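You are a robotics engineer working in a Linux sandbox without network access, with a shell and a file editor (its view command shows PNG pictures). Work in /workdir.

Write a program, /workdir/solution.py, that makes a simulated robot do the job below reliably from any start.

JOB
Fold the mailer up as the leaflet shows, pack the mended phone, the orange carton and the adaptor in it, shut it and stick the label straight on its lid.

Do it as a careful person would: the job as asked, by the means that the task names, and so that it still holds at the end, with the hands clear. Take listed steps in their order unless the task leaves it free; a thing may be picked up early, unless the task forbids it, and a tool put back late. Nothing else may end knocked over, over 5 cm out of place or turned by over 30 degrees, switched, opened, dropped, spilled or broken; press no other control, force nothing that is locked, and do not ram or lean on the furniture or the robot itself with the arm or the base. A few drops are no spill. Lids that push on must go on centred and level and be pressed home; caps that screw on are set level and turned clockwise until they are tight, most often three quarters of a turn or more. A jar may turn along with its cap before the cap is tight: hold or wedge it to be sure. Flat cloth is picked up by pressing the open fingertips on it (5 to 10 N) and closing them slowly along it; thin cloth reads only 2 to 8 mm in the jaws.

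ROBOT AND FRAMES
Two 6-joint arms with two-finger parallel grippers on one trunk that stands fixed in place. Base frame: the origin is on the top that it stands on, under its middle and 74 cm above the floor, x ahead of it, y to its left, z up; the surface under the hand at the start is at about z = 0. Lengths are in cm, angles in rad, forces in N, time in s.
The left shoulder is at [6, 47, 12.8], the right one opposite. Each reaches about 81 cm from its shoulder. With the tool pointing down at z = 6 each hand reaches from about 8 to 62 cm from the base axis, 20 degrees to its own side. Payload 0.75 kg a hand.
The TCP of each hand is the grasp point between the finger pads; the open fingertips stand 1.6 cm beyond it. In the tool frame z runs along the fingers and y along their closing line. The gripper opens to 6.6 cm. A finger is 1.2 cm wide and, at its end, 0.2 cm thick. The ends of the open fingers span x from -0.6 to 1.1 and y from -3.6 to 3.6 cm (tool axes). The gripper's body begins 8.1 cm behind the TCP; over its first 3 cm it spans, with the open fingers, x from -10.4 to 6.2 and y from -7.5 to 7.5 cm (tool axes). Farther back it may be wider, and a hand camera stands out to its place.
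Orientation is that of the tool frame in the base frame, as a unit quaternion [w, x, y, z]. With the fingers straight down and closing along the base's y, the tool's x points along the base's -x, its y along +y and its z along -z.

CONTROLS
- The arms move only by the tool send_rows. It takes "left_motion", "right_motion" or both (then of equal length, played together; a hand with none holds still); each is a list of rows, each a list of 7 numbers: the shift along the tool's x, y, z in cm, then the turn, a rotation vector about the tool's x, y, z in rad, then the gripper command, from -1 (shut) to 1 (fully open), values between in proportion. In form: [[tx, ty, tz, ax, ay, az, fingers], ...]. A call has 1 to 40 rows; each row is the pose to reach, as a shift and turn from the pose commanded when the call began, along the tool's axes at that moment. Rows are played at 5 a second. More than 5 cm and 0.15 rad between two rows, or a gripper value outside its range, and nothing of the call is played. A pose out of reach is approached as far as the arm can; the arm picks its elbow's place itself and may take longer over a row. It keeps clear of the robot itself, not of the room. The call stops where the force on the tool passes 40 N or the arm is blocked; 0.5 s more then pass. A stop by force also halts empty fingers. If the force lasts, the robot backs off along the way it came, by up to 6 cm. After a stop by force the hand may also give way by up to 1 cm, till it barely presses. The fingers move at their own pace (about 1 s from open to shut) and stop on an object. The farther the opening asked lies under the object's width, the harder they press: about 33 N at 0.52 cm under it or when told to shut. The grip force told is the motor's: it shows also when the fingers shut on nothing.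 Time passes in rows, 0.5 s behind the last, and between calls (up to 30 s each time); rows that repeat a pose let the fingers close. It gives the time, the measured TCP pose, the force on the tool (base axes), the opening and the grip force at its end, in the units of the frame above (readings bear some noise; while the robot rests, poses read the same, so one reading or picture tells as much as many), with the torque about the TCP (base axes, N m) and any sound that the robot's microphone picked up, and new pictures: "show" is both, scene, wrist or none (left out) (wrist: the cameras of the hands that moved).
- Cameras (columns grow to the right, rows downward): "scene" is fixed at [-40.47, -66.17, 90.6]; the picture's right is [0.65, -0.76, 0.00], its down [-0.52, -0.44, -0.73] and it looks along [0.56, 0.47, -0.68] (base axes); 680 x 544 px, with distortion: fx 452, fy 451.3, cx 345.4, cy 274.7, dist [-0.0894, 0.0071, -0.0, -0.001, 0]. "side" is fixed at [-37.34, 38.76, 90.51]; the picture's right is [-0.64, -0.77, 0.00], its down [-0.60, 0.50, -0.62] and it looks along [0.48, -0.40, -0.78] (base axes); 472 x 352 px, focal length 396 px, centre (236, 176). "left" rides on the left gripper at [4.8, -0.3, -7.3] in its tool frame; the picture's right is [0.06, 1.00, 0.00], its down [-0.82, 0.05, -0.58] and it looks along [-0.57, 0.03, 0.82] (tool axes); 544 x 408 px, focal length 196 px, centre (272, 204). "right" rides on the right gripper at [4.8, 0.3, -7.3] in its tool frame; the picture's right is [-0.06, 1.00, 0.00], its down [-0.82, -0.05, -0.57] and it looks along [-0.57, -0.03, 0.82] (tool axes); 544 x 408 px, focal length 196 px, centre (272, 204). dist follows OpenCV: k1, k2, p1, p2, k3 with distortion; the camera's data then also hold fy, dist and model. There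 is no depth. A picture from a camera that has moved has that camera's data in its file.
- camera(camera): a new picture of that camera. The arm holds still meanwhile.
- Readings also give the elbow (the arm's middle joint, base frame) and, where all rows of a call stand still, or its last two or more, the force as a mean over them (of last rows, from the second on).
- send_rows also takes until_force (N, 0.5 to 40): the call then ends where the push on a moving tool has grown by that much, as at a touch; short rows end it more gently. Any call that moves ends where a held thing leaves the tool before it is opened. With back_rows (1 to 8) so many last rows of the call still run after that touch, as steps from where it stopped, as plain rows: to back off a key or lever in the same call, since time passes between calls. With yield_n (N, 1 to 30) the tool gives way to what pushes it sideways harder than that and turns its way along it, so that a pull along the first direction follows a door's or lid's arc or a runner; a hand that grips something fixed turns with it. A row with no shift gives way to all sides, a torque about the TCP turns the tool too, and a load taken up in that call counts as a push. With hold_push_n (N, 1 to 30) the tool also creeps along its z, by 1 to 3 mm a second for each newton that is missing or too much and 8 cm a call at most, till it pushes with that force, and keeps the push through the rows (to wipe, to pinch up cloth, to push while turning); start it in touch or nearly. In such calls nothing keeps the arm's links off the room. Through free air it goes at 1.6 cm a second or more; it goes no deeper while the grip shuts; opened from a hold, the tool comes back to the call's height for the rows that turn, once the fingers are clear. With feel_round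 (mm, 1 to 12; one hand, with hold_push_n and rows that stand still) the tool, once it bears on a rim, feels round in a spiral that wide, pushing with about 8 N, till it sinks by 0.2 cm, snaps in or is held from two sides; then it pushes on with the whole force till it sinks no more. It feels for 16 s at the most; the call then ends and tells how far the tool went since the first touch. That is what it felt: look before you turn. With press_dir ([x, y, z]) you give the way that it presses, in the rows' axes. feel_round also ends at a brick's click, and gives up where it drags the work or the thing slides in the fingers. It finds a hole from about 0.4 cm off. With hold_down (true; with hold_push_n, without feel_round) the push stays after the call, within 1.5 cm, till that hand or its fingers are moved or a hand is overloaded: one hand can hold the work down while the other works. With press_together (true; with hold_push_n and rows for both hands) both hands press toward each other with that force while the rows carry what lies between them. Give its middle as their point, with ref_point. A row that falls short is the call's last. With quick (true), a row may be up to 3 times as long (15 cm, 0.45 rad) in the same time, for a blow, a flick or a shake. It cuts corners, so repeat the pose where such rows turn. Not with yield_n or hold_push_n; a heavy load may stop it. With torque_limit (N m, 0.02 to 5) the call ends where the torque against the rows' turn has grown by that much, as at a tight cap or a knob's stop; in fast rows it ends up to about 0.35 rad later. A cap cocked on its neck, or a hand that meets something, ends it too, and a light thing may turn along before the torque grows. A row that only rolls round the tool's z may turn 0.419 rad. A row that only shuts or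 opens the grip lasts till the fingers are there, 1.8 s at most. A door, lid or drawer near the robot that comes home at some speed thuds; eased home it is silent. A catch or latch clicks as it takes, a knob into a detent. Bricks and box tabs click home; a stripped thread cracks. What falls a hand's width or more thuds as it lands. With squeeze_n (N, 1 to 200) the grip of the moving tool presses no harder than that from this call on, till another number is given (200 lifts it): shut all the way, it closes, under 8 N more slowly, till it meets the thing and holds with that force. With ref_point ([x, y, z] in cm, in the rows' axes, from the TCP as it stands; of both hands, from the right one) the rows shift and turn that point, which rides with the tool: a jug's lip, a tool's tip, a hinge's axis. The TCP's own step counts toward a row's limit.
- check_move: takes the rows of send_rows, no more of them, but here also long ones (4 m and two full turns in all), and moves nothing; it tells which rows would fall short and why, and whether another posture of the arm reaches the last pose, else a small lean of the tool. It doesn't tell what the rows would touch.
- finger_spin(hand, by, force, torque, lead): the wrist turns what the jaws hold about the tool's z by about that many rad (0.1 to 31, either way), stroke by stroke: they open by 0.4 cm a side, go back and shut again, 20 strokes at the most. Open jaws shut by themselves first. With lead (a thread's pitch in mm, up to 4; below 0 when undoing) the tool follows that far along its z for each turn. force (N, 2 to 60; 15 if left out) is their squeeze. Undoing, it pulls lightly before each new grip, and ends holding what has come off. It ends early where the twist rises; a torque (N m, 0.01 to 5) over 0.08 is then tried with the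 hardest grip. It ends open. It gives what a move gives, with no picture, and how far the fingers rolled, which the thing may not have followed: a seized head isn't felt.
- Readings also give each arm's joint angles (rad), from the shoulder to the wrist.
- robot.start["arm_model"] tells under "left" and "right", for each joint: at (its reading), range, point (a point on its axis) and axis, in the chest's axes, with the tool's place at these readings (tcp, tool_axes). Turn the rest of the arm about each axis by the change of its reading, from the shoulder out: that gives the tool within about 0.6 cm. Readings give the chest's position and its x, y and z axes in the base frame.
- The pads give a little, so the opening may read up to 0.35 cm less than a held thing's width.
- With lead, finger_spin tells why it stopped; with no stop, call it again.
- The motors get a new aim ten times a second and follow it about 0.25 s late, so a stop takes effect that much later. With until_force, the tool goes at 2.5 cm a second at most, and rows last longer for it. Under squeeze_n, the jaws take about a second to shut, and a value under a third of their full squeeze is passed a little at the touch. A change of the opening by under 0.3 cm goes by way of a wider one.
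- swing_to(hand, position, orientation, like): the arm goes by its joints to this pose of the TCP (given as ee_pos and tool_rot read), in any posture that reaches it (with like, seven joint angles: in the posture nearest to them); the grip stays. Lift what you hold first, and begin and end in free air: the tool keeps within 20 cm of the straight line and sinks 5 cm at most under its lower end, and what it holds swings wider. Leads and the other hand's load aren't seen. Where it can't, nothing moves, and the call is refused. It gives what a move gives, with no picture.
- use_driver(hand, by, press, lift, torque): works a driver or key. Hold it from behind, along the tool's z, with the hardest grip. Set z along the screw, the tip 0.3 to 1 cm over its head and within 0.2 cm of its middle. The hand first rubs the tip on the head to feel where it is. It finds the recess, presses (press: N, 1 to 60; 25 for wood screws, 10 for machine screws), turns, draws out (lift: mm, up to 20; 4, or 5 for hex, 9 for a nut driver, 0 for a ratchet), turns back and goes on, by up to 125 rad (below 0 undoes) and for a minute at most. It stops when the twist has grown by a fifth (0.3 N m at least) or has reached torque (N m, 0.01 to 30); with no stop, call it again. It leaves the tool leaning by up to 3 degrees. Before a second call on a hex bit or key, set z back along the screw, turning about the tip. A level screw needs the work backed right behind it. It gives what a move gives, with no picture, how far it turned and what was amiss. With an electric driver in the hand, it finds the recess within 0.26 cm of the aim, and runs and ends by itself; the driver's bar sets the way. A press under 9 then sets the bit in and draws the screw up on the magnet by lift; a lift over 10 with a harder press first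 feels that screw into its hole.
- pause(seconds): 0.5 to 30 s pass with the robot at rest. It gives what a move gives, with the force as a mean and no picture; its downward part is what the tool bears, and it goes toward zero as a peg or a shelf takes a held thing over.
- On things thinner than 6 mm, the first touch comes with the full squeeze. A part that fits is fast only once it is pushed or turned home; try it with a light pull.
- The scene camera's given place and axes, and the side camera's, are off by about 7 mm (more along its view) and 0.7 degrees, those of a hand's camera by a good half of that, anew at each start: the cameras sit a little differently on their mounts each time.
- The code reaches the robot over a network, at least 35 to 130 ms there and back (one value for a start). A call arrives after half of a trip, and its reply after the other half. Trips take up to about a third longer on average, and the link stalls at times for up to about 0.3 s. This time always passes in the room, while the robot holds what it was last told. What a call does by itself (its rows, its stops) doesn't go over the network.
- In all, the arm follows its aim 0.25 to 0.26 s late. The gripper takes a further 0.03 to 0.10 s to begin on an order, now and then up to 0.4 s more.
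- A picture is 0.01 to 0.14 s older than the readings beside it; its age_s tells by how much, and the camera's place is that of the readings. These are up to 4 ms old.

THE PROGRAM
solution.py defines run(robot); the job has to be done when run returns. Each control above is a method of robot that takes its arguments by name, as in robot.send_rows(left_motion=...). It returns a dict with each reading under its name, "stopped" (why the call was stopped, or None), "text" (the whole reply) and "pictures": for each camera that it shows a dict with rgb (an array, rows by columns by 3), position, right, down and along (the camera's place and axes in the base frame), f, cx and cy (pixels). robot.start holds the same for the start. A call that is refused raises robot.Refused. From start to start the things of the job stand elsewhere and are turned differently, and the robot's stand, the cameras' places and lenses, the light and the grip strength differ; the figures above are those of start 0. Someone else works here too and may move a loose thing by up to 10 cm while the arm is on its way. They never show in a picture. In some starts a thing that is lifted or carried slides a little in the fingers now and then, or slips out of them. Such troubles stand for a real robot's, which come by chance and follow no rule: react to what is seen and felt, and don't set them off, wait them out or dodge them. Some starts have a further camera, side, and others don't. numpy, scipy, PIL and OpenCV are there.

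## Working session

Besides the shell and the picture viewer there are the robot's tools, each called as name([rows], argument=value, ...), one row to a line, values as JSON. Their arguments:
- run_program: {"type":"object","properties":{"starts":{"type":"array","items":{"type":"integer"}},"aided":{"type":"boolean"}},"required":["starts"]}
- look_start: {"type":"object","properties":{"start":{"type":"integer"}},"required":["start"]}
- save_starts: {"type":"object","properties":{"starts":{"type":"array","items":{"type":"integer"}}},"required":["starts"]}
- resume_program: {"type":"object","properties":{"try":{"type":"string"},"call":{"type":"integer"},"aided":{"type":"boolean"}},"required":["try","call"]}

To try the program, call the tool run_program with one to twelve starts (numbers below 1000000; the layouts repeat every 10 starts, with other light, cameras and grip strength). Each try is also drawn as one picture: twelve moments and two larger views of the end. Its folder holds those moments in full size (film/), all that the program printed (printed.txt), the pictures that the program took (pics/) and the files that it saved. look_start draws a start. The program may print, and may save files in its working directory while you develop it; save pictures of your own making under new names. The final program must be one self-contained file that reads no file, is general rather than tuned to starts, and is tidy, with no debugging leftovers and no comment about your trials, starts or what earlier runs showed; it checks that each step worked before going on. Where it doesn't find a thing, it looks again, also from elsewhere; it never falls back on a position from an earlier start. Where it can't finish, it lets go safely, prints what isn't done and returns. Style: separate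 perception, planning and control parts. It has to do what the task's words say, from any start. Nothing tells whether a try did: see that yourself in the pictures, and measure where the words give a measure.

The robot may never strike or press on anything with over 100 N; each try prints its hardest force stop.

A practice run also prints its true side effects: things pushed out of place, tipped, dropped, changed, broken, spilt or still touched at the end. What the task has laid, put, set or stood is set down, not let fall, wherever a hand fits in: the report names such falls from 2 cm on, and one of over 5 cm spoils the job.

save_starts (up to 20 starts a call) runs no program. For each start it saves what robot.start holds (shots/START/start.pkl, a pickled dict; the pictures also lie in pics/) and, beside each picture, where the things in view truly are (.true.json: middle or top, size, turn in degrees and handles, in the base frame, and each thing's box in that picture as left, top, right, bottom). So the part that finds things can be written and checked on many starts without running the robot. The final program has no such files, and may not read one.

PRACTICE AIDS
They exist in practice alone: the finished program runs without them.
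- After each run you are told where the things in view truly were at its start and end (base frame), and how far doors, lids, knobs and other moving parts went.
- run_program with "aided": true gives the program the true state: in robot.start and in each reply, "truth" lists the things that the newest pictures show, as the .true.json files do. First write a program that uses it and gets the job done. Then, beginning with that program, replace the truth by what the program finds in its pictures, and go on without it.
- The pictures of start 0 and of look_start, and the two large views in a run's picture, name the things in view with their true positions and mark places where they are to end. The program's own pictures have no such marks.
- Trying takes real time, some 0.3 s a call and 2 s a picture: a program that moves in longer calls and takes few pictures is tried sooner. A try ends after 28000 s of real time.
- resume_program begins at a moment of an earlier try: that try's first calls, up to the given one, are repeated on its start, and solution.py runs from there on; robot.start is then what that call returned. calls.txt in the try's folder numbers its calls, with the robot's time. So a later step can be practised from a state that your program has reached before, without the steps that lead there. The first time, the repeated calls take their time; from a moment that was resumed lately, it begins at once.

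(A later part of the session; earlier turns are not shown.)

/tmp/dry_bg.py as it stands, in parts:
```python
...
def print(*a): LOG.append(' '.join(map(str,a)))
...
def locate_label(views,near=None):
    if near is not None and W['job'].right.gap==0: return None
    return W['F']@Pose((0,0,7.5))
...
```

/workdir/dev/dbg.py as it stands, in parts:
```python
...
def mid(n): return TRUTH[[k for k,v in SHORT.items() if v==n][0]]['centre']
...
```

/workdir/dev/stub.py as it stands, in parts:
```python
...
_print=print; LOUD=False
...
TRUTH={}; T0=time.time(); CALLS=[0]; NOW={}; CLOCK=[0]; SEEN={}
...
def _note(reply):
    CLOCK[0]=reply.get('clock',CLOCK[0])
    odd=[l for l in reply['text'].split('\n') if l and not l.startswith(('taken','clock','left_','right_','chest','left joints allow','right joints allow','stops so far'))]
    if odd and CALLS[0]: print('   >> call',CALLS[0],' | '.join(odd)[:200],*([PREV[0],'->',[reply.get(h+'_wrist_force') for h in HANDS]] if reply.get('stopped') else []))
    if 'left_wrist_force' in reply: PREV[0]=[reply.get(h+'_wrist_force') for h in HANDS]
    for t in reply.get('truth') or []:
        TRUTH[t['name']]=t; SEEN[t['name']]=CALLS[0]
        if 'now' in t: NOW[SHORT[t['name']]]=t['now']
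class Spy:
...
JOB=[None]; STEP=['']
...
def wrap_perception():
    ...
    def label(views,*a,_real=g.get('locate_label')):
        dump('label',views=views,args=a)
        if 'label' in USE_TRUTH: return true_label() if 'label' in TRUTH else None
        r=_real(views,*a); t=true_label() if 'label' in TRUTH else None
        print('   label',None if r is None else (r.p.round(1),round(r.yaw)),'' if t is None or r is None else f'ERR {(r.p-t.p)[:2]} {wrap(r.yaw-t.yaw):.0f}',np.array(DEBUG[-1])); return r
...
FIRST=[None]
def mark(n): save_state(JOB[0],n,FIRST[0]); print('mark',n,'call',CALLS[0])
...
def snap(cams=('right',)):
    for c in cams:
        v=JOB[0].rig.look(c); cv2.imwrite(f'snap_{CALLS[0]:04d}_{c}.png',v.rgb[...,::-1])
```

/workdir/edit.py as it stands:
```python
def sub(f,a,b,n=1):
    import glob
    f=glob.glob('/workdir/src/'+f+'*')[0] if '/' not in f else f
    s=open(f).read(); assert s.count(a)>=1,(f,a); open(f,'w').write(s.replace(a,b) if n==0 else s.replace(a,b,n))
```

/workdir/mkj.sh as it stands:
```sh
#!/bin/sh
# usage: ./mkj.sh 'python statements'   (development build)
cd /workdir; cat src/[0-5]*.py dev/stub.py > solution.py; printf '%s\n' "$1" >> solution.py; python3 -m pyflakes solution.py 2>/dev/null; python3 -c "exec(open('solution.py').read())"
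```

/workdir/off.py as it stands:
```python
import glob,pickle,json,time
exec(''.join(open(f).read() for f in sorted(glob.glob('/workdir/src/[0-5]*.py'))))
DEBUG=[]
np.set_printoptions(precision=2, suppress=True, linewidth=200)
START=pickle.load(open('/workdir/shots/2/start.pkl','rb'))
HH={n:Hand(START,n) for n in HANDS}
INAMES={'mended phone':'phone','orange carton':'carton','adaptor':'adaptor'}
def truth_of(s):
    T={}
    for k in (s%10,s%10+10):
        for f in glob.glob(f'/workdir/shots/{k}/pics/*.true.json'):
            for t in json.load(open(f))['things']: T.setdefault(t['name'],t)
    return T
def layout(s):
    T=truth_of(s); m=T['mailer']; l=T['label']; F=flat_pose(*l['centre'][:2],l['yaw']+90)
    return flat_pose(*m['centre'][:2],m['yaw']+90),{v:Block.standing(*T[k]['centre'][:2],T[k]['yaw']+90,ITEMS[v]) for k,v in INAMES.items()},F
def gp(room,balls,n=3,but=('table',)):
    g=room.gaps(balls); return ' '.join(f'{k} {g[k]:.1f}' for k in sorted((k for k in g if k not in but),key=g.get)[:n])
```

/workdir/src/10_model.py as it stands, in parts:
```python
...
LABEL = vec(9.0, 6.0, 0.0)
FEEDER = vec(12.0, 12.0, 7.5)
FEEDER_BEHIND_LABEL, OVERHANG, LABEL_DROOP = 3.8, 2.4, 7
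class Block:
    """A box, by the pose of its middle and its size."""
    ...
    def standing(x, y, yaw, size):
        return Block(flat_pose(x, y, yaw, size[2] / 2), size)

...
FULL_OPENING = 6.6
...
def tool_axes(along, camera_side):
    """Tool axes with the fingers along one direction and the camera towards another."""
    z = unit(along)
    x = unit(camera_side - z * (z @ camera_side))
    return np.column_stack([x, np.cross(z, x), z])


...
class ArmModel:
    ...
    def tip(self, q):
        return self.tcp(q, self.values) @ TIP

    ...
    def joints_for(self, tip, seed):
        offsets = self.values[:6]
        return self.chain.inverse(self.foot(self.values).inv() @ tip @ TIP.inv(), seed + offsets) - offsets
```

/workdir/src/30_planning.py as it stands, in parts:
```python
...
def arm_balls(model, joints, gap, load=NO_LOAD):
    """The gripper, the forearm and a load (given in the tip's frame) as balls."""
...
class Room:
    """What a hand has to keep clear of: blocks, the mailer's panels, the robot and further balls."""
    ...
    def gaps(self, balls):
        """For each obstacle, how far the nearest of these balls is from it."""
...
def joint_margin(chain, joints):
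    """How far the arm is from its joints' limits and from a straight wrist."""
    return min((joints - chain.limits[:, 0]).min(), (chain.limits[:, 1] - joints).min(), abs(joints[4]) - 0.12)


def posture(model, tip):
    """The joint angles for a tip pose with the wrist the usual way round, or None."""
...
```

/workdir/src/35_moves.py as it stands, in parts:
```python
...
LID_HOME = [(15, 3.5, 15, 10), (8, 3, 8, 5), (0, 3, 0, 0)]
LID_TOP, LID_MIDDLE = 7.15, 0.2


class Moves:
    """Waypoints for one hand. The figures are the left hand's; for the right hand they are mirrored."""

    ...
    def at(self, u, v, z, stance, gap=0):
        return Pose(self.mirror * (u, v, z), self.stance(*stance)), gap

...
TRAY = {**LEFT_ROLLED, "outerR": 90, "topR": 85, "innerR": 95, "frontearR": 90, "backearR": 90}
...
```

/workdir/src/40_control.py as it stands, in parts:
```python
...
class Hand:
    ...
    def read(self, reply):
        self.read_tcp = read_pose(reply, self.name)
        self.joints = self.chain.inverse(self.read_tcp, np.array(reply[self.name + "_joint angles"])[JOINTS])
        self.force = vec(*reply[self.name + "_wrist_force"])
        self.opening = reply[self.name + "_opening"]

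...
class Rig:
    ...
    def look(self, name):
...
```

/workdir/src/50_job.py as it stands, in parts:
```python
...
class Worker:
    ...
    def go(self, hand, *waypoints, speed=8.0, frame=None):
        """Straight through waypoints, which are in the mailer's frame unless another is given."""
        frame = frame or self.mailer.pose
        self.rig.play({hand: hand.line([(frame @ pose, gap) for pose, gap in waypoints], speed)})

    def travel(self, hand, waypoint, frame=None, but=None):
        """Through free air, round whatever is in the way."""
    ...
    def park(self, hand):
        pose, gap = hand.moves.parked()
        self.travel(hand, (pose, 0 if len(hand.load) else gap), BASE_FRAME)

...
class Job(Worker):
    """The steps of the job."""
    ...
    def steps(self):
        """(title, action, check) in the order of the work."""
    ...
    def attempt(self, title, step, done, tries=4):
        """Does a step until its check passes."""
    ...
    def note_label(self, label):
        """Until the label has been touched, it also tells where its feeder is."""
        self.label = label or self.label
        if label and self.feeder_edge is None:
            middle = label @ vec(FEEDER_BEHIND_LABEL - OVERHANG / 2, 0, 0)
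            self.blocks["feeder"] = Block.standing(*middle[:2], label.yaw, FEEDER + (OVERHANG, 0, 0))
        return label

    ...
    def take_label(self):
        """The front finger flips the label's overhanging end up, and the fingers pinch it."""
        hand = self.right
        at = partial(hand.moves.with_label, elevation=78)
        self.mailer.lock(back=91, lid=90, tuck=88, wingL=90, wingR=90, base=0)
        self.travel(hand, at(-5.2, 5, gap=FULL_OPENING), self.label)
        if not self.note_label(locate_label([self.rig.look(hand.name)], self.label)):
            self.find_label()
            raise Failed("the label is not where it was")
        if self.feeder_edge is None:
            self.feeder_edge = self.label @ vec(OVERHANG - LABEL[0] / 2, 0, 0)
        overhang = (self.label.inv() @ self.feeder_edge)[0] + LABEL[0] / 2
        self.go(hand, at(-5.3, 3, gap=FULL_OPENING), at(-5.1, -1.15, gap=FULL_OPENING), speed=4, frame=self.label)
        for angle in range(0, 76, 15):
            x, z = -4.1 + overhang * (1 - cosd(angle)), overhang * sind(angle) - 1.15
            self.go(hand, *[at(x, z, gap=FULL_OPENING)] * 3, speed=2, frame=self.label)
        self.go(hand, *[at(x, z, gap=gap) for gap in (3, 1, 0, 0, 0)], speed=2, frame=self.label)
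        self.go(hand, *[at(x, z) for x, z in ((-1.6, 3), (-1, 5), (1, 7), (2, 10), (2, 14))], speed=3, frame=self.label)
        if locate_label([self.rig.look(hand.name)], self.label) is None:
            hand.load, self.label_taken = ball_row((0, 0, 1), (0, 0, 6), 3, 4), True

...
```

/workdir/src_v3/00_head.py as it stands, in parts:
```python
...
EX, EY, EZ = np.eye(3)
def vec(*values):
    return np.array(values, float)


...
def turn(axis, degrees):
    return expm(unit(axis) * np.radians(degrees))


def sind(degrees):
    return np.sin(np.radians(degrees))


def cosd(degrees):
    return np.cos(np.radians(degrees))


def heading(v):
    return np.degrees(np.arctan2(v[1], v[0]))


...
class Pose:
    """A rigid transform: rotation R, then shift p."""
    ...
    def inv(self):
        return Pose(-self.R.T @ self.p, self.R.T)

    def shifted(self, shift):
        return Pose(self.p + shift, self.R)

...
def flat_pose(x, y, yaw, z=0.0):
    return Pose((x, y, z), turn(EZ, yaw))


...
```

```bash
cd /workdir; cat > /tmp/q3.py <<'EOF'
exec(open('/workdir/off.py').read())
h=HH['right']
def grip(psi,cam,y=0):
    a=vec(cosd(psi),sind(psi),0)
    return Pose((0,-y*np.sign(psi),0),tool_axes(a,cam*np.cross(EZ,a)))
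def pinch(x,z,b): return Pose((x,0,z),turn(EY,b))
Fs=[layout(s)[2] for s in range(10)]
r=np.random.default_rng(1); U=r.uniform
for k in range(8):
    x,y=U(22.5,25),U(-52,-38); Fs.append(flat_pose(x,y,heading(vec(x-6,y+47,0))+U(-6,6)))
for k in range(4): Fs.append(flat_pose(U(22.5,31),U(-52,-32),U(-42,42)))
for F in Fs:
    F=F@Pose((0,0,7.5)); mid=F@vec(FEEDER_BEHIND_LABEL,0,0)
    room=Room({'feeder':Block.standing(*mid[:2],F.yaw,FEEDER)}); row=f'{F.p[:2].round(0)} {round(F.yaw):4d} |'
    for beta,ps,y in ((35,55,0.7),(35,65,0.7),(45,55,0.7),(45,65,0.7)):
        opts=[]
        for sg in (1,-1):
          for cam in(1,-1):
            G=grip(sg*ps,cam,y); t=F@pinch(-2.1-1.1*cosd(beta),1.1*sind(beta),beta)@G; v=[]
            for tt in (t,t@Pose((0,0,-3.5)),t.shifted(8*EZ)):
                q=posture(h.model,tt)
                if q is None: break
                g=room.gaps(arm_balls(h.model,q,3)[6:]); g['feeder']+=1; g['leaflet']+=1; k=min(g,key=g.get); v.append((g[k],k[0],joint_margin(h.chain,q)))
            else: opts.append((min(v)[0],min(v)[1],min(x[2] for x in v),'+-'[sg<0]+('u' if t.R[2,0]>0 else 'd')))
        opts.sort(reverse=True)
        row+=' '.join(f'{o[3]}{o[0]:4.1f}{o[1]}{o[2]:4.1f}' for o in opts[:2]).ljust(24)+'| '
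    print(row)
print('lay')
for P in (flat_pose(28,2,0),flat_pose(24,8,10),flat_pose(30,-3,-15)):
  room=Room({},P,{**TRAY,'back':90,'lid':90,'tuck':88,'wingL':90,'wingR':90})
  for ps in (55,65):
    for sg in (1,-1):
      for cam in (1,-1):
        L=P@flat_pose(LID_MIDDLE,0,0 if sg>0 else 180,LID_TOP); G=grip(sg*ps,cam,0.7); row=''
        for x,z,gap in ((-1.6,8,0),(-3.2,1.2,0),(-3.2,1.9,2),(-8,3,2)):
            t=L@pinch(x,z,42)@G; q=posture(h.model,t)
            row+=' none' if q is None else f' [{gp(room,arm_balls(h.model,q,gap),2,())} m{joint_margin(h.chain,q):.1f}]'
        print(P.p[:2],ps,sg,'ud'[int(t.R[2,0]<0)],row)
EOF
python3 /tmp/q3.py
```

```text
[ 29. -43.]  -37 |-u 3.4f 0.2 -d 3.0f 0.2 | -d 2.7f 0.1 -u 2.6l 0.1 | -u 3.5f 0.2 -d 3.1f 0.2 | -d 2.8f 0.1 -u 2.5l 0.1 | 
[ 26. -49.]   -8 |-u 0.4r 0.4 -d-0.9r 0.3 | -u 1.9r 0.3 -d 1.4r 0.3 | -u 1.1r 0.4 -d 0.9r 0.1 | -d 2.5r 0.2 -u 2.2r 0.3 | 
[ 24. -47.]   12 |+u 1.0r 0.3 +d 0.3r 0.3 | +d 1.9r 0.3 +u 1.8r 0.3 | +d 1.6r 0.2 +u 1.6r 0.3 | +d 2.3r 0.3 +u 2.2r 0.3 | 
[ 26. -46.]   21 |+u 3.4f 0.3 +d 3.0f 0.3 | +u 3.0f 0.3 +d 2.7f 0.3 | +u 3.5f 0.4 +d 3.1f 0.2 | +u 3.1f 0.3 +d 2.8f 0.2 | 
[ 29. -34.]    0 |-u 3.4f 0.3 -d 3.0f 0.3 | -u 3.0f 0.2 -d 2.7f 0.2 | -u 3.5f 0.3 -d 3.1f 0.1 | -u 3.1f 0.2 -d 2.8f 0.1 | 
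[ 27. -36.]   -9 |-u 3.4f 0.3 -d 3.0f 0.3 | -u 3.0f 0.2 -d 2.7f 0.2 | -u 3.5f 0.3 -d 3.1f 0.2 | -u 3.1f 0.2 -d 2.8f 0.2 | 
[ 28. -48.]  -34 |-u 3.4f 0.3 -d 3.0f 0.3 | -u 3.0f 0.2 -d 2.7f 0.2 | -u 3.5f 0.3 -d 3.1f 0.2 | -u 3.1f 0.2 -d 2.8f 0.2 | 
[ 24. -40.]    8 |-u 2.4r 0.3 -d 1.3r 0.3 | -u 3.0f 0.3 -d 2.7f 0.3 | -u 2.9r 0.4 -d 2.7r 0.2 | -u 3.1f 0.3 -d 2.8f 0.2 | 
[ 24. -50.]   13 |+u 3.1r 0.3 +d 3.0f 0.3 | +u 3.0f 0.2 +d 2.7f 0.2 | +u 3.4r 0.3 +d 3.1f 0.3 | +u 3.1f 0.2 +d 2.8f 0.2 | 
[ 26. -40.]   27 |+u 2.6r 0.4 +d 1.2r 0.3 | +u 3.0f 0.3 +d 2.7f 0.3 | +u 3.2r 0.4 +d 2.9r 0.1 | +u 3.1f 0.3 +d 2.8f 0.2 | 
[ 24. -39.]   21 |-u 0.3r 0.4 -d-0.9r 0.4 | -u 1.8r 0.3 -d 1.5r 0.3 | -u 1.0r 0.4 -d 0.9r 0.1 | -d 2.4r 0.2 -u 2.2r 0.3 | 
[ 25. -48.]   -3 |-u-0.9r 0.4 +u-1.4r 0.4 | -u 0.5r 0.3 -d 0.2r 0.3 | -u-0.2r 0.4 -d-0.2r 0.1 | -d 1.1r 0.2 -u 0.9r 0.3 | 
[ 25. -46.]    3 |+u-1.2r 0.4 -u-1.5r 0.4 | +u 0.2r 0.3 +d-0.0r 0.3 | +u-0.4r 0.4 +d-0.4r 0.1 | +d 0.9r 0.2 +u 0.6r 0.3 | 
[ 23. -41.]   19 |+u-1.8r 0.3 -u-2.0r 0.3 | +u-0.4r 0.3 +d-0.4r 0.3 | +d-0.9r 0.2 +u-1.0r 0.3 | +d 0.3r 0.2 +u 0.0r 0.3 | 
[ 23. -41.]   17 |-u-0.9r 0.4 -d-1.9r 0.3 | -u 0.6r 0.3 -d 0.4r 0.3 | -u-0.1r 0.4 -d-0.1r 0.2 | -d 1.2r 0.2 -u 1.0r 0.3 | 
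[ 24. -50.]  -11 |-u-1.4r 0.3 +u-2.0r 0.3 | -u 0.0r 0.3 -d-0.1r 0.3 | -d-0.6r 0.2 -u-0.6r 0.4 | -d 0.7r 0.2 -u 0.4r 0.3 | 
[ 23. -48.]   -1 |+u-1.3r 0.3 +d-2.0r 0.3 | +d-0.1r 0.3 +u-0.2r 0.3 | +d-0.5r 0.2 +u-0.5r 0.3 | +d 0.4r 0.2 +u 0.4r 0.3 | 
[ 23. -45.]   12 |+u-0.5r 0.3 +d-1.3r 0.3 | +d 0.5r 0.3 +u 0.5r 0.3 | +u 0.2r 0.3 +d 0.2r 0.2 | +d 1.0r 0.3 +u 1.0r 0.3 | 
[ 31. -38.]    3 |-u 3.4f 0.4 -d 3.0f 0.3 | -u 3.0f 0.3 -d 2.7f 0.3 | -u 3.5f 0.4 -d 3.1f 0.1 | -u 3.1f 0.3 -d 2.8f 0.1 | 
[ 25. -49.]   39 |+u 3.4f 0.2 +d 3.0f 0.2 | +u 3.0f 0.1 +d 2.7f 0.1 | +u 3.5f 0.2 +d 3.1f 0.2 | +u 3.1f 0.1 +d 2.8f 0.1 | 
[ 27. -50.]   10 |+u 3.4f 0.4 +d 3.0f 0.3 | +u 3.0f 0.3 +d 2.7f 0.3 | +u 3.5f 0.4 +d 3.1f 0.2 | +u 3.1f 0.3 +d 2.8f 0.2 | 
[ 29. -40.]   35 |+u 3.4f 0.4 +d 3.0f 0.3 | +u 3.0f 0.3 +d 2.7f 0.3 | +u 3.5f 0.4 +d 3.1f 0.1 | +u 3.1f 0.3 +d 2.8f 0.1 | 
lay
[28.  2.] 55 1 u  [frontearR 4.6 outerR 4.8 m0.2] [lid 0.4 tuck 0.5 m0.2] [front 0.4 tuck 0.4 m0.2] [front 2.5 tuck 3.1 m0.4]
[28.  2.] 55 1 d  [frontearR 4.6 outerR 4.8 m0.2] [lid 0.4 tuck 0.4 m0.2] [lid 0.4 front 0.4 m0.3] [front 2.5 tuck 3.1 m0.4]
[28.  2.] 55 -1 d  [backearR 4.8 back 4.8 m0.8] [lid 0.4 back 0.4 m0.6] [lid 0.4 back 0.4 m0.6] [back 3.1 lid 3.1 m0.5]
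[28.  2.] 55 -1 u  [backearR 4.8 back 4.8 m0.8] [lid 0.4 back 0.5 m0.6] [back 0.4 lid 0.4 m0.6] [back 3.1 lid 3.1 m0.6]
[28.  2.] 65 1 u  [outerR 4.6 front 4.7 m0.2] none none none
[28.  2.] 65 1 d  [outerR 4.3 front 4.3 m0.1] none none [outerR 1.7 front 1.7 m0.0]
[28.  2.] 65 -1 d  [outerR 4.4 topR 4.5 m0.8] [lid -0.4 back -0.1 m0.7] [back -0.4 lid -0.4 m0.7] [outerR 1.9 back 2.1 m0.6]
[28.  2.] 65 -1 u  [outerR 4.7 backearR 4.9 m0.8] [lid -0.3 back -0.1 m0.7] [back -0.3 lid -0.3 m0.7] [lid 3.0 back 3.1 m0.6]
[24.  8.] 55 1 u  none none none [front 2.5 tuck 3.1 m0.3]
[24.  8.] 55 1 d  none none none [front 2.5 tuck 3.1 m0.3]
[24.  8.] 55 -1 d  [backearR 4.8 back 4.8 m0.6] [lid 0.4 back 0.4 m0.5] [lid 0.4 back 0.4 m0.5] [back 3.1 lid 3.1 m0.3]
[24.  8.] 55 -1 u  [backearR 4.8 back 4.8 m0.6] [lid 0.4 back 0.5 m0.5] [back 0.4 lid 0.4 m0.5] [back 3.1 lid 3.1 m0.4]
[24.  8.] 65 1 u  [outerR 4.6 front 4.7 m0.3] [lid -0.3 tuck -0.0 m0.2] [tuck -0.3 lid -0.3 m0.2] none
[24.  8.] 65 1 d  [outerR 4.3 front 4.3 m0.3] [lid -0.4 tuck -0.1 m0.2] [tuck -0.4 lid -0.4 m0.2] none
[24.  8.] 65 -1 d  [outerR 4.4 topR 4.5 m0.7] [lid -0.4 back -0.1 m0.5] [back -0.4 lid -0.4 m0.5] [outerR 1.9 back 2.1 m0.4]
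[24.  8.] 65 -1 u  [outerR 4.7 backearR 4.9 m0.7] [lid -0.3 back -0.1 m0.5] [back -0.3 lid -0.3 m0.5] [lid 3.0 back 3.1 m0.4]
[30. -3.] 55 1 u  [frontearR 4.6 outerR 4.8 m0.4] [lid 0.4 tuck 0.5 m0.5] [front 0.4 tuck 0.4 m0.5] [front 2.5 tuck 3.1 m0.6]
[30. -3.] 55 1 d  [frontearR 4.6 outerR 4.8 m0.4] [lid 0.4 tuck 0.4 m0.5] [lid 0.4 front 0.4 m0.5] [front 2.5 tuck 3.1 m0.6]
[30. -3.] 55 -1 d  [backearR 4.8 back 4.8 m0.9] [lid 0.4 back 0.4 m0.8] [lid 0.4 back 0.4 m0.8] [back 3.1 lid 3.1 m0.8]
[30. -3.] 55 -1 u  [backearR 4.8 back 4.8 m0.9] [lid 0.4 back 0.5 m0.8] [back 0.4 lid 0.4 m0.8] [back 3.1 lid 3.1 m0.8]
[30. -3.] 65 1 u  [outerR 4.6 front 4.7 m0.3] [lid -0.3 tuck -0.0 m0.3] [tuck -0.3 lid -0.3 m0.3] [front 2.5 lid 3.0 m0.5]
[30. -3.] 65 1 d  [outerR 4.3 front 4.3 m0.3] [lid -0.4 tuck -0.1 m0.3] [tuck -0.4 lid -0.4 m0.3] [outerR 1.7 front 1.7 m0.5]
[30. -3.] 65 -1 d  [outerR 4.4 topR 4.5 m0.8] [lid -0.4 back -0.1 m0.8] [back -0.4 lid -0.4 m0.8] [outerR 1.9 back 2.1 m0.8]
[30. -3.] 65 -1 u  [outerR 4.7 backearR 4.9 m0.8] [lid -0.3 back -0.1 m0.8] [back -0.3 lid -0.3 m0.8] [lid 3.0 back 3.1 m0.8]
```

```bash
cd /workdir; cat > /tmp/q4.py <<'EOF'
exec(open('/workdir/off.py').read())
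h=HH['right']
def grip(psi,cam,y=0):
    a=vec(cosd(psi),sind(psi),0)
    return Pose((0,-y*np.sign(psi),0),tool_axes(a,cam*np.cross(EZ,a)))
def pinch(x,z,b): return Pose((x,0,z),turn(EY,b))
for P in (flat_pose(28,2,0),flat_pose(24,8,10),flat_pose(26,6,-10)):
  room=Room({},P,{**TRAY,'back':90,'lid':90,'tuck':88,'wingL':90,'wingR':90})
  for ps in (60,65):
   for b in (42,55,65):
    for sg in (1,):
      for cam in (1,-1):
        L=P@flat_pose(LID_MIDDLE,0,0 if sg>0 else 180,LID_TOP); G=grip(sg*ps,cam,0.7); row=''
        for x,z,gap in ((-1.6,8,0),(-3.2,1.2,0),(-8,3,2)):
            t=L@pinch(x,z,b)@G; q=posture(h.model,t)
            row+=' none' if q is None else f' [{gp(room,arm_balls(h.model,q,gap),1,())} m{joint_margin(h.chain,q):.1f}]'
            if z==1.2: q2=h.model.joints_for(t,vec(1,0.1,1.5,1 ,1,0)) if q is None else q
        print(P.p[:2],ps,b,'ud'[int(t.R[2,0]<0)],row,q2)
EOF
python3 /tmp/q4.py; grep -h "packing" runs/12[0-9]_*/log.txt | head -3; grep -A2 -h "place for the pack\|## 17 " runs/12[0-9]_*/log.txt | grep "^  c" | cut -c1-40 | head -30
```

```text
[28.  2.] 60 42 u  none none [front 2.5 m0.2] [ 1.21  0.28  2.24  3.21  0.61 -0.95]
[28.  2.] 60 42 d  none none [outerR 2.5 m0.3] [ 1.22  0.28  2.23  3.24  0.6  -4.11]
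[28.  2.] 60 55 u  [outerR 4.7 m0.1] [lid 0.5 m0.1] none [ 1.16  0.25  2.21  2.95  0.47 -0.55]
[28.  2.] 60 55 d  [outerR 4.7 m0.1] [lid 0.5 m0.1] [outerR 2.5 m0.1] [1.17 0.25 2.2  2.97 0.46 2.58]
[28.  2.] 60 65 u  [outerR 4.7 m0.1] [lid 0.6 m0.3] [front 2.9 m0.1] [ 1.11  0.24  2.18  2.64  0.42 -0.13]
[28.  2.] 60 65 d  [outerR 4.7 m0.1] none [outerR 2.5 m0.1] [ 1.12  0.24  2.17  2.64  0.4  -3.27]
[28.  2.] 65 42 u  [outerR 4.6 m0.2] none none [ 1.16  0.31  2.26  3.03  0.71 -0.82]
[28.  2.] 65 42 d  [outerR 4.3 m0.1] none [outerR 1.7 m0.0] [ 1.18  0.3   2.25  3.05  0.7  -3.98]
[28.  2.] 65 55 u  [outerR 4.9 m0.3] [lid 0.2 m0.2] none [ 1.12  0.29  2.23  2.82  0.61 -0.46]
[28.  2.] 65 55 d  [outerR 4.9 m0.1] [lid 0.1 m0.2] none [1.13 0.28 2.22 2.84 0.59 2.68]
[28.  2.] 65 65 u  [outerR 4.9 m0.3] [lid 0.5 m0.4] [front 2.9 m0.2] [ 1.08  0.28  2.2   2.61  0.56 -0.13]
[28.  2.] 65 65 d  [outerR 4.9 m0.2] none [outerR 1.6 m0.2] [ 1.09  0.27  2.2   2.61  0.55 -3.27]
[24.  8.] 60 42 u  [outerR 4.7 m0.2] [lid 0.1 m0.0] none [ 1.27  0.37  2.08  3.    0.54 -0.82]
[24.  8.] 60 42 d  [outerR 4.7 m0.2] none none [ 1.28  0.37  2.08  3.02  0.53 -3.97]
[24.  8.] 60 55 u  [outerR 4.7 m0.2] [lid 0.5 m0.3] [front 2.7 m0.1] [ 1.22  0.35  2.04  2.68  0.43 -0.34]
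[24.  8.] 60 55 d  [outerR 4.7 m0.1] [lid 0.5 m0.3] [outerR 2.5 m0.1] [1.23 0.34 2.03 2.69 0.41 2.8 ]
[24.  8.] 60 65 u  [outerR 4.7 m0.2] [lid 0.6 m0.3] [front 2.9 m0.2] [1.18 0.35 2.   2.33 0.4  0.12]
[24.  8.] 60 65 d  [outerR 4.7 m0.2] [lid 0.6 m0.0] none [ 1.19  0.34  1.99  2.32  0.39 -3.  ]
[24.  8.] 65 42 u  [outerR 4.6 m0.3] [lid -0.3 m0.2] none [ 1.22  0.4   2.09  2.84  0.65 -0.7 ]
[24.  8.] 65 42 d  [outerR 4.3 m0.3] [lid -0.4 m0.2] none [1.23 0.39 2.09 2.85 0.64 2.44]
[24.  8.] 65 55 u  [outerR 4.9 m0.3] [lid 0.2 m0.4] [front 2.7 m0.3] [ 1.19  0.38  2.05  2.6   0.56 -0.29]
[24.  8.] 65 55 d  none [lid 0.1 m0.2] [outerR 1.6 m0.2] [1.2  0.37 2.05 2.61 0.55 2.85]
[24.  8.] 65 65 u  [outerR 4.9 m0.3] [lid 0.5 m0.4] [front 2.9 m0.4] [1.16 0.38 2.02 2.37 0.54 0.06]
[24.  8.] 65 65 d  [outerR 4.9 m0.3] none none [ 1.16  0.37  2.02  2.37  0.52 -3.07]
[26.  6.] 60 42 u  [outerR 4.7 m0.3] [lid 0.1 m0.5] [robot 2.1 m0.5] [ 1.41  0.38  2.06 -2.43  0.62 -1.37]
[26.  6.] 60 42 d  [outerR 4.7 m0.3] [lid 0.0 m0.5] [robot 2.3 m0.5] [ 1.42  0.38  2.04 -2.41  0.62  1.75]
[26.  6.] 60 55 u  [outerR 4.7 m0.2] [lid 0.5 m0.3] [front 2.7 m0.4] [ 1.36  0.34  2.05 -2.54  0.46 -1.12]
[26.  6.] 60 55 d  [outerR 4.7 m0.2] [lid 0.5 m0.3] [outerR 2.5 m0.4] [ 1.36  0.34  2.04 -2.5   0.45  1.99]
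[26.  6.] 60 65 u  none [lid 0.6 m0.2] [front 2.9 m0.2] [ 1.31  0.32  2.04 -2.72  0.35 -0.82]
[26.  6.] 60 65 d  none [lid 0.6 m0.2] [outerR 2.5 m0.2] [ 1.32  0.32  2.03 -2.69  0.33  2.29]
[26.  6.] 65 42 u  [outerR 4.6 m0.4] [lid -0.3 m0.4] [robot 2.4 m0.6] [ 1.37  0.4   2.09 -2.66  0.68 -1.19]
[26.  6.] 65 42 d  [outerR 4.3 m0.4] [lid -0.4 m0.4] [outerR 1.7 m0.6] [ 1.38  0.39  2.08 -2.63  0.67  1.94]
[26.  6.] 65 55 u  [outerR 4.9 m0.2] [lid 0.2 m0.3] [front 2.7 m0.4] [ 1.33  0.36  2.09 -2.79  0.55 -0.9 ]
[26.  6.] 65 55 d  [outerR 4.9 m0.2] [lid 0.1 m0.3] [outerR 1.6 m0.4] [ 1.34  0.36  2.08 -2.76  0.53  2.22]
[26.  6.] 65 65 u  [outerR 4.9 m0.1] [lid 0.5 m0.1] [front 2.9 m0.3] [ 1.29  0.34  2.08 -2.96  0.47 -0.61]
[26.  6.] 65 65 d  [outerR 4.9 m0.1] [topR 0.1 m0.1] [outerR 1.6 m0.3] [ 1.3   0.34  2.07 -2.94  0.45  2.52]
  c417 [23.2  5.6] 1 t0   [t2] ERR [-0.1
  c422 [27.9  2.2] 0 t1   [t2] ERR [-0.1
  c408 [22.8  6.3] 0 t0   [t3] ERR [-0.4
  c413 [28.2  2. ] 0 t0   [t3] ERR [-0.4
  c417 [22.5  8.9] 7 t0   [t11] ERR [0.1
  c422 [27.8  2.2] 0 t1   [t11] ERR [0.0
  c406 [22.1  6.5] 3 t0   [t16] ERR [-0.
  c411 [27.9  2.1] 0 t0   [t16] ERR [-0.
  c403 [23.8  6.3] 3 t0   [t5] ERR [-0.3
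  c408 [28.2  2.1] 0 t1   [t7] ERR [-0.2
  c404 [23.1  6. ] 1 t0   [t9] ERR [-0.3
  c409 [28.1  2.4] 1 t1   [t9] ERR [-0.3
  c418 [23.1  8.4] 5 t0   [t2] ERR [0.11
  c423 [27.9  1.9] 0 t0   [t2] ERR [0.12
  c466 [23.3  6.4] 5 t0   [t2] ERR [0.43
  c471 [27.5  2. ] 0 t1   [t2] ERR [0.38
  c416 [23.   6.8] 6 t0   [t5] ERR [-0.2
  c421 [28.4  2.2] -1 t1   [t5] ERR [-0.
  c402 [23.1  4.7] -1 t0   [t5] ERR [-0.
  c407 [28.   2.2] 0 t0   [t4] ERR [-0.2
```

```bash
cd /workdir; cat > /tmp/q3.py <<'EOF'
exec(open('/workdir/off.py').read())
h=HH['right']
def grip(psi,cam,y=0):
    a=vec(cosd(psi),sind(psi),0)
    return Pose((0,-y*np.sign(psi),0),tool_axes(a,cam*np.cross(EZ,a)))
def pinch(x,z,b,gap=0): return Pose((x,0,z),turn(EY,b))@Pose((0,0,gap/2))
Fs=[layout(s)[2] for s in range(10)]
r=np.random.default_rng(1); U=r.uniform
for k in range(4):
    x,y=U(22.5,25),U(-52,-38); Fs.append(flat_pose(x,y,heading(vec(x-6,y+47,0))+U(-6,6)))
C=((78,0,0),(60,30,0.5),(60,40,0.7),(60,45,1),(55,45,1),(50,50,1),(65,35,1),(50,55,1))
print(C)
for F in Fs:
    F=F@Pose((0,0,7.5)); mid=F@vec(FEEDER_BEHIND_LABEL,0,0)
    room=Room({'feeder':Block.standing(*mid[:2],F.yaw,FEEDER)}); row=f'{F.p[:2].round(0)} {round(F.yaw):4d} |'
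    for beta,ps,y in C:
        opts=[]
        for sg in (1,-1):
          for cam in(1,-1) if ps else (-1,):
            G=grip(sg*ps,cam,y); v=[]
            for t,gap in ((F@pinch(-2.1-1.0*cosd(beta),1.0*sind(beta),beta)@G,0),(F@pinch(-4.2,-1.5,beta,6.6)@G,6.6)):
                q=posture(h.model,t)
                if q is None: break
                g=room.gaps(arm_balls(h.model,q,gap)); g['feeder']+=3; g['leaflet']+=1; k=min(g,key=g.get); v.append((g[k],k[0],joint_margin(h.chain,q)))
            else: opts.append((min(v)[0],min(v)[1],min(x[2] for x in v),'+-'[sg<0]+('u' if t.R[2,0]>0 else 'd')))
        opts.sort(reverse=True)
        row+=' '.join(f'{o[3]}{o[0]:4.1f}{o[1]}{o[2]:4.1f}' for o in opts[:1]).ljust(12)+'| '
    print(row)
P=flat_pose(28,2,0); room=Room({},P,{**TRAY,'back':90,'lid':90,'tuck':88,'wingL':90,'wingR':90})
for ps in (0,30,45,50,-30,-45,-50):
   for b in (42,55,65):
      for cam in (1,):
        L=P@flat_pose(LID_MIDDLE,0,0,LID_TOP); G=grip(ps,cam*(1 if ps>0 else -1),0.7); row=''
        for x,z,gap in ((-1.6,8,0),(-3.2,0.9,0),(-8,3,2)):
            t=L@pinch(x,z,b,gap)@G; q=posture(h.model,t)
            row+=' none' if q is None else f' [{gp(room,arm_balls(h.model,q,gap),1,())} m{joint_margin(h.chain,q):.1f}]'
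            if z==0.9: q2=q
        print(ps,b,'ud'[int(t.R[2,0]<0)],row,q2)
EOF
python3 /tmp/q3.py
```

```text
((78, 0, 0), (60, 30, 0.5), (60, 40, 0.7), (60, 45, 1), (55, 45, 1), (50, 50, 1), (65, 35, 1), (50, 55, 1))
[ 29. -43.]  -37 |-d 2.8f 0.6 | -d 3.8f 0.1 | -d 3.8f 0.1 | -d 3.8f 0.1 | -d 3.8f 0.2 | -d 3.7f 0.3 | -u 3.8f 0.7 | -d 3.7f 0.3 | 
[ 26. -49.]   -8 |-d 0.7r 0.5 | -u-1.1r 0.4 | -u 0.3r 0.5 | -u 1.3r 0.5 | -d 1.4r 0.1 | -d 1.4r 0.2 | -d 0.8r 0.1 | -d 2.0r 0.3 | 
[ 24. -47.]   12 |-d-1.0r 0.4 | +u-1.0r 0.4 | +u 0.8r 0.5 | +d 1.6r 0.1 | +d 1.2r 0.2 | +d 1.2r 0.3 | +u 0.7r 0.5 | +d 1.5r 0.3 | 
[ 26. -46.]   21 |-d 1.3r 0.5 | +u 2.2r 0.5 | +u 3.8f 0.6 | +u 3.8f 0.7 | +d 3.8f 0.1 | +u 3.7f 0.6 | +u 3.8f 0.6 | +u 3.7f 0.6 | 
[ 29. -34.]    0 |-d 2.8f 0.7 | -u 3.8f 0.8 | -u 3.8f 0.7 | -u 3.8f 0.7 | -d 3.8f 0.1 | -d 3.7f 0.2 | -u 3.8f 0.8 | -d 3.7f 0.2 | 
[ 27. -36.]   -9 |-d 2.8f 0.6 | -u 3.8f 0.8 | -d 3.8f 0.1 | -d 3.8f 0.1 | -d 3.8f 0.2 | -d 3.7f 0.3 | -u 3.8f 0.7 | -d 3.7f 0.3 | 
[ 28. -48.]  -34 |-d 2.8f 0.5 | -u 3.8f 0.7 | -d 3.8f 0.1 | -d 3.8f 0.1 | -d 3.8f 0.2 | -d 3.7f 0.3 | -u 3.8f 0.8 | -d 3.7f 0.3 | 
[ 24. -40.]    8 |-d-0.0r 0.5 | -u 0.3r 0.5 | -u 2.1r 0.5 | -u 2.9r 0.6 | -d 2.6r 0.1 | -d 2.5r 0.3 | -u 2.0r 0.5 | -d 2.9r 0.3 | 
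[ 24. -50.]   13 |-d-0.0r 0.4 | +u 2.1r 0.5 | +d 2.8r 0.1 | +d 3.2r 0.1 | +d 3.0r 0.2 | +d 3.1r 0.3 | +u 3.0r 0.6 | +d 3.3r 0.3 | 
[ 26. -40.]   27 |-d 1.7r 0.5 | +u 0.9r 0.5 | +u 2.5r 0.5 | +u 3.5r 0.6 | +d 3.6r 0.1 | +u 3.3r 0.6 | +d 2.9r 0.1 | +u 3.7f 0.6 | 
[ 24. -39.]   21 |-d 0.2r 0.5 | -u-1.3r 0.4 | -u 0.2r 0.5 | -u 1.2r 0.5 | -d 1.3r 0.1 | -d 1.3r 0.3 | -d 0.6r 0.1 | -d 1.8r 0.3 | 
[ 25. -48.]   -3 |-d-0.3r 0.4 | -u-2.6r 0.4 | -u-1.1r 0.4 | -u-0.1r 0.5 | -d-0.0r 0.1 | -d 0.3r 0.3 | -d-0.6r 0.1 | -d 0.7r 0.3 | 
[ 25. -46.]    3 |-d-0.6r 0.4 | +u-2.9r 0.4 | +u-1.4r 0.4 | +u-0.4r 0.5 | +d-0.3r 0.1 | +d 0.0r 0.3 | +d-0.9r 0.1 | +d 0.4r 0.3 | 
[ 23. -41.]   19 |-d-1.4r 0.4 | +u-3.6r 0.4 | +u-2.1r 0.4 | +u-1.1r 0.4 | +d-1.0r 0.1 | +d-0.7r 0.3 | +u-2.0r 0.4 | +d-0.5r 0.3 | 
0 42 u  [front 5.6 m0.7] [lid 0.4 m0.6] [front 3.0 m0.7] [ 1.51  0.59  1.38 -0.89  1.26  0.27]
0 55 u  [front 4.8 m0.7] [lid 0.4 m0.7] [front 3.1 m0.7] [ 1.44  0.57  1.31 -0.64  1.24  0.07]
0 65 u  [front 4.7 m0.7] [lid 0.5 m0.7] [front 3.2 m0.7] [ 1.37  0.57  1.25 -0.45  1.27 -0.07]
30 42 u  [front 4.9 m0.3] [lid 0.3 m0.5] [front 2.9 m0.6] [ 1.43  0.3   1.96 -1.45  0.61 -2.36]
30 55 u  none [lid 0.4 m0.3] [front 2.9 m0.3] [ 1.35  0.26  1.91 -0.99  0.47 -2.74]
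30 65 u  [front 4.5 m0.2] none none None
45 42 u  [front 4.6 m0.2] [lid 0.3 m0.3] [front 2.8 m0.4] [ 1.34  0.26  2.14 -2.24  0.46 -1.65]
45 55 u  [frontearR 4.5 m0.1] [lid 0.3 m0.1] [front 2.8 m0.1] [ 1.27  0.22  2.1  -2.15  0.21 -1.63]
45 65 u  [innerR 4.4 m0.1] none none None
50 42 u  [frontearR 4.6 m0.2] [lid 0.3 m0.4] [front 2.7 m0.4] [ 1.3   0.26  2.18 -2.56  0.48 -1.37]
50 55 u  none [lid 0.3 m0.1] [front 2.8 m0.1] [ 1.23  0.22  2.14 -2.77  0.26 -1.05]
50 65 u  none none none None
-30 42 u  none none none None
-30 55 u  none none none None
-30 65 u  none none none None
-45 42 u  none none none None
-45 55 u  none none none None
-45 65 u  none none none None
-50 42 u  none none none None
-50 55 u  none none none None
-50 65 u  none none none None
```

```bash
cd /workdir; cat > /tmp/e.py <<'EOF'
LOUD=False
def lab(job,t,pic=True):
    h=job.right
    if pic: snap(('right',))
    T=TRUTH['label']; F=job.label; c=F.inv()@vec(*T['centre'])
    f=min((F.inv()@(h.tip@vec(0,s*h.opening/2,0)) for s in(1,-1)),key=lambda p:p[0])
    _print(t,'f',f[[0,2]].round(2),'w',h.opening,'L',(c-C0[0])[[0,2]].round(2),'tilt',T['tilt'],'z',T['foot_top_z'],'F',(F.R.T@h.force).round(0))
C0=[0]
FLIP=[(-4.1,-1.15,6.6),(-4.0,-0.5,6.6),(-3.8,0.1,6.6),(-3.75,0.3,4),(-3.7,0.4,3),(-3.5,0.55,2),(-3.0,0.75,1),(-2.3,1.0,0)]
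def flip(job,dx=0,dz=0,log=True):
    self=job; hand=job.right; at=partial(hand.moves.with_label,elevation=78)
    self.travel(hand, at(-5.2, 5, gap=FULL_OPENING), self.label)
    self.note_label(locate_label([self.rig.look(hand.name)], self.label)); C0[0]=job.label.inv()@vec(*TRUTH['label']['centre']); _print('true at',C0[0],'offset',dx,dz)
    F=job.label@Pose((dx,0,dz))
    self.go(hand, at(-5.3, 3, gap=FULL_OPENING), at(-5.1, -1.15, gap=FULL_OPENING), speed=4, frame=F)
    for k,(x,z,g) in enumerate(FLIP):
        self.go(hand, *[at(x, z, gap=g)] * 3, speed=2, frame=F)
        if log and k>1: lab(job,k)
    self.go(hand, *[at(x, z) for x, z in ((-1.6, 3), (-1, 5), (1, 7), (2, 10), (2, 14))], speed=3, frame=F); lab(job,'up')
    c=hand.tip.inv()@vec(*TRUTH['label']['centre']); _print('in hand',c)
RESUME='131_start302/state_01.pkl'
EXP=flip
EOF
./mkj.sh "$(cat /tmp/e.py)"
```

```text
(no output)
```

resume_program(try="131_start302", call=39, aided=true)

```text
start 302: the program ran to its end; ended at 76 s after 19 calls; force stops 0; side effects: send label is still touched; picture: runs/132_start302/film.png
truly, at the start (base frame, cm): mailer middle [19.9, -4.8, 0.2], turned -102.0 degrees; mended phone middle [6.2, 21.9, 0.8], turned -108.0 degrees; mailer inside top [20.3, -4.9, 0.3], turned -102.0 degrees; orange carton middle [6.2, 33.3, 0.8], turned -110.0 degrees; adaptor middle [27.7, 23.9, 1.1], turned -108.0 degrees; label middle [24.0, -46.6, 7.5], turned -78.0 degrees; mailer back wall middle [29.4, -6.9, 0.2], turned to -0.0 degrees (shut 90.0, open 0.0); mailer right back ear middle [26.6, -19.3, 0.2], turned to 0.0 degrees (shut 90.0, open 0.0); mailer lid middle [38.7, -8.9, 0.2], turned to -0.0 degrees (shut 90.0, open 0.0); mailer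 left inner wall middle [24.6, 16.3, 0.2], turned to 0.0 degrees (shut 90.0, open 0.0); mailer right outer wall middle [17.0, -18.4, 0.2], turned to 0.0 degrees (shut 90.0, open 0.0); mailer right lid wing middle [36.2, -20.5, 0.2], turned to 0.0 degrees (shut 90.0, open 0.0); mailer left wall top middle [23.7, 12.5, 0.2], turned to 0.0 degrees (shut 90.0, open 0.0); mailer left back ear middle [32.0, 5.6, 0.2], turned to 0.0 degrees (shut 90.0, open 0.0); mailer right wall top middle [16.1, -22.2, 0.2], turned to 0.0 degrees (shut 90.0, open 0.0); mailer left outer wall middle [22.9, 8.7, 0.2], turned to 0.0 degrees (shut 90.0, open 0.0)
truly, at the end (base frame, cm): mailer middle [19.9, -4.8, 0.2], turned -102.0 degrees; mended phone middle [6.2, 21.9, 0.8], turned -108.0 degrees; mailer inside top [20.3, -4.9, 0.3], turned -102.0 degrees; orange carton middle [6.2, 33.3, 0.8], turned -110.0 degrees; adaptor middle [27.7, 23.9, 1.1], turned -108.0 degrees; label middle [26.6, -46.1, 19.2], turned -79.0 degrees; label feeder middle [27.7, -45.8, 3.8], turned -78.0 degrees; mailer left inner wall middle [24.6, 16.3, 0.2], turned to 0.0 degrees (shut 90.0, open 0.0); leaflet middle [49.4, -51.1, 13.3], turned -83.0 degrees; mailer left wall top middle [23.7, 12.5, 0.2], turned to 0.0 degrees (shut 90.0, open 0.0); mailer left outer wall middle [22.9, 8.7, 0.2], turned to 0.0 degrees (shut 90.0, open 0.0); mailer left front ear middle [13.3, 9.7, 0.2], turned to -0.0 degrees (shut 90.0, open 0.0); mailer right inner wall middle [15.3, -25.9, 0.2], turned to 0.0 degrees (shut 90.0, open 0.0); mailer left back ear middle [32.0, 5.6, 0.2], turned to 0.0 degrees (shut 90.0, open 0.0); mailer right wall top middle [16.1, -22.2, 0.2], turned to 0.0 degrees (shut 90.0, open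 0.0); mailer right back ear middle [26.6, -19.3, 0.2], turned to 0.0 degrees (shut 90.0, open 0.0)
truly, parts that move: mailer back wall turns from 90 (shut) to 0 (open) degrees: -0 at the start, -0 to -0 on the way, -0 at the end; mailer right back ear turns from 90 (shut) to 0 (open) degrees: 0 at the start, 0 to 0 on the way, 0 at the end; mailer lid turns from 90 (shut) to 0 (open) degrees: -0 at the start, -0 to -0 on the way, -0 at the end; mailer left inner wall turns from 90 (shut) to 0 (open) degrees: 0 at the start, 0 to 0 on the way, 0 at the end; mailer right outer wall turns from 90 (shut) to 0 (open) degrees: 0 at the start, 0 to 0 on the way, 0 at the end; mailer right lid wing turns from 90 (shut) to 0 (open) degrees: 0 at the start, 0 to 0 on the way, 0 at the end; mailer left wall top turns from 90 (shut) to 0 (open) degrees: 0 at the start, 0 to 0 on the way, 0 at the end; mailer left back ear turns from 90 (shut) to 0 (open) degrees: 0 at the start, 0 to 0 on the way, 0 at the end
true at [-0.21 -0.14 -0.  ] offset 0 0
2 f [-3.74  0.24] w 6.59 L [0.31 0.9 ] tilt 34 z [7.5, 9.3] F [-0. -1. -7.]
3 f [-3.66  0.37] w 4.01 L [0.22 1.2 ] tilt 17 z [7.5, 9.8] F [ 7. -1.  1.]
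4 f [-3.61  0.44] w 3.0 L [0.22 1.2 ] tilt 13 z [7.5, 9.8] F [ 7. -1.  1.]
5 f [-3.5   0.55] w 2.02 L [0.12 1.3 ] tilt 11 z [7.5, 10.0] F [5. 0. 1.]
6 f [-2.95  0.91] w 1.01 L [0.51 1.5 ] tilt 11 z [7.5, 10.5] F [ 2.  1. -7.]
7 f [-2.3   1.05] w 0.02 L [0.8 1.6] tilt 3 z [7.5, 10.6] F [-5.  0.  0.]
up f [ 2.01 14.02] w 0.02 L [ 2.65 11.7 ] tilt 79 z [14.8, 23.6] F [-5.  2. -7.]
in hand [0.22 0.09 2.36]
```

```bash
cd /workdir; cp -r src src_v4; python3 - <<'EOF'
exec(open('/workdir/edit.py').read())
sub('35','''LID_TOP, LID_MIDDLE = 7.15, 0.2
''','''LID_TOP, LID_MIDDLE = 7.15, 0.2
# (x and z of the front finger in the label's frame, opening)
LABEL_FLIP = [(-4.1, -1.15, 6.6), (-4, -0.5, 6.6), (-3.8, 0.1, 6.6), (-3.75, 0.3, 4), (-3.7, 0.4, 3), (-3.5, 0.55, 2),
              (-3, 0.75, 1), (-2.3, 1, 0)]
''')
sub('50','''        """The front finger flips the label's overhanging end up, and the fingers pinch it."""''','''        """The front finger lifts the label's overhanging end, and the other one bends it up as they close on it."""''')
sub('50','''        overhang = (self.label.inv() @ self.feeder_edge)[0] + LABEL[0] / 2
''','')
sub('50','''        for angle in range(0, 76, 15):
            x, z = -4.1 + overhang * (1 - cosd(angle)), overhang * sind(angle) - 1.15
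            self.go(hand, *[at(x, z, gap=FULL_OPENING)] * 3, speed=2, frame=self.label)
        self.go(hand, *[at(x, z, gap=gap) for gap in (3, 1, 0, 0, 0)], speed=2, frame=self.label)
''','''        for x, z, gap in LABEL_FLIP:
            self.go(hand, *[at(x, z, gap=gap)] * 3, speed=2, frame=self.label)
''')
EOF
cat > /tmp/e2.py <<'EOF'
LOUD=False
def run(robot):
    wrap_perception(); _note(robot.start); job=Job(Spy(robot)); JOB[0]=job; FIRST[0]=robot.start
    job.attempt(*job.steps()[0]); job.park(job.right); mark(1)
    s=int(os.getcwd().split('start')[-1].split('/')[0]) if 'start' in os.getcwd() else int(abs(robot.start['right_ee_pos'][0])*100)
    dx,dz=OFFS[(s//10)%len(OFFS)]
    real=job.note_label; C=[0]
    def noted(label):
        if label: C[0]=label.inv()@vec(*TRUTH['label']['centre'])
        return real(label and label@Pose((dx,0,dz)))
    job.note_label=noted
    job.take_label()
    T=TRUTH['label']; _print(os.getcwd()[-14:],'offset',dx,dz,'true at',C[0],'taken',job.label_taken,'in hand',job.right.tip.inv()@vec(*T['centre']),'tilt',T['tilt'],T['foot_top_z'],'on feeder',job.label.inv()@vec(*T['centre']))
OFFS=[(-0.45,0),(0.45,0),(0.3,0.35),(0.3,-0.3),(-0.3,0.35),(-0.3,-0.3)]
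EOF
./mkj.sh "$(cat /tmp/e2.py)"
```

```text
(no output)
```

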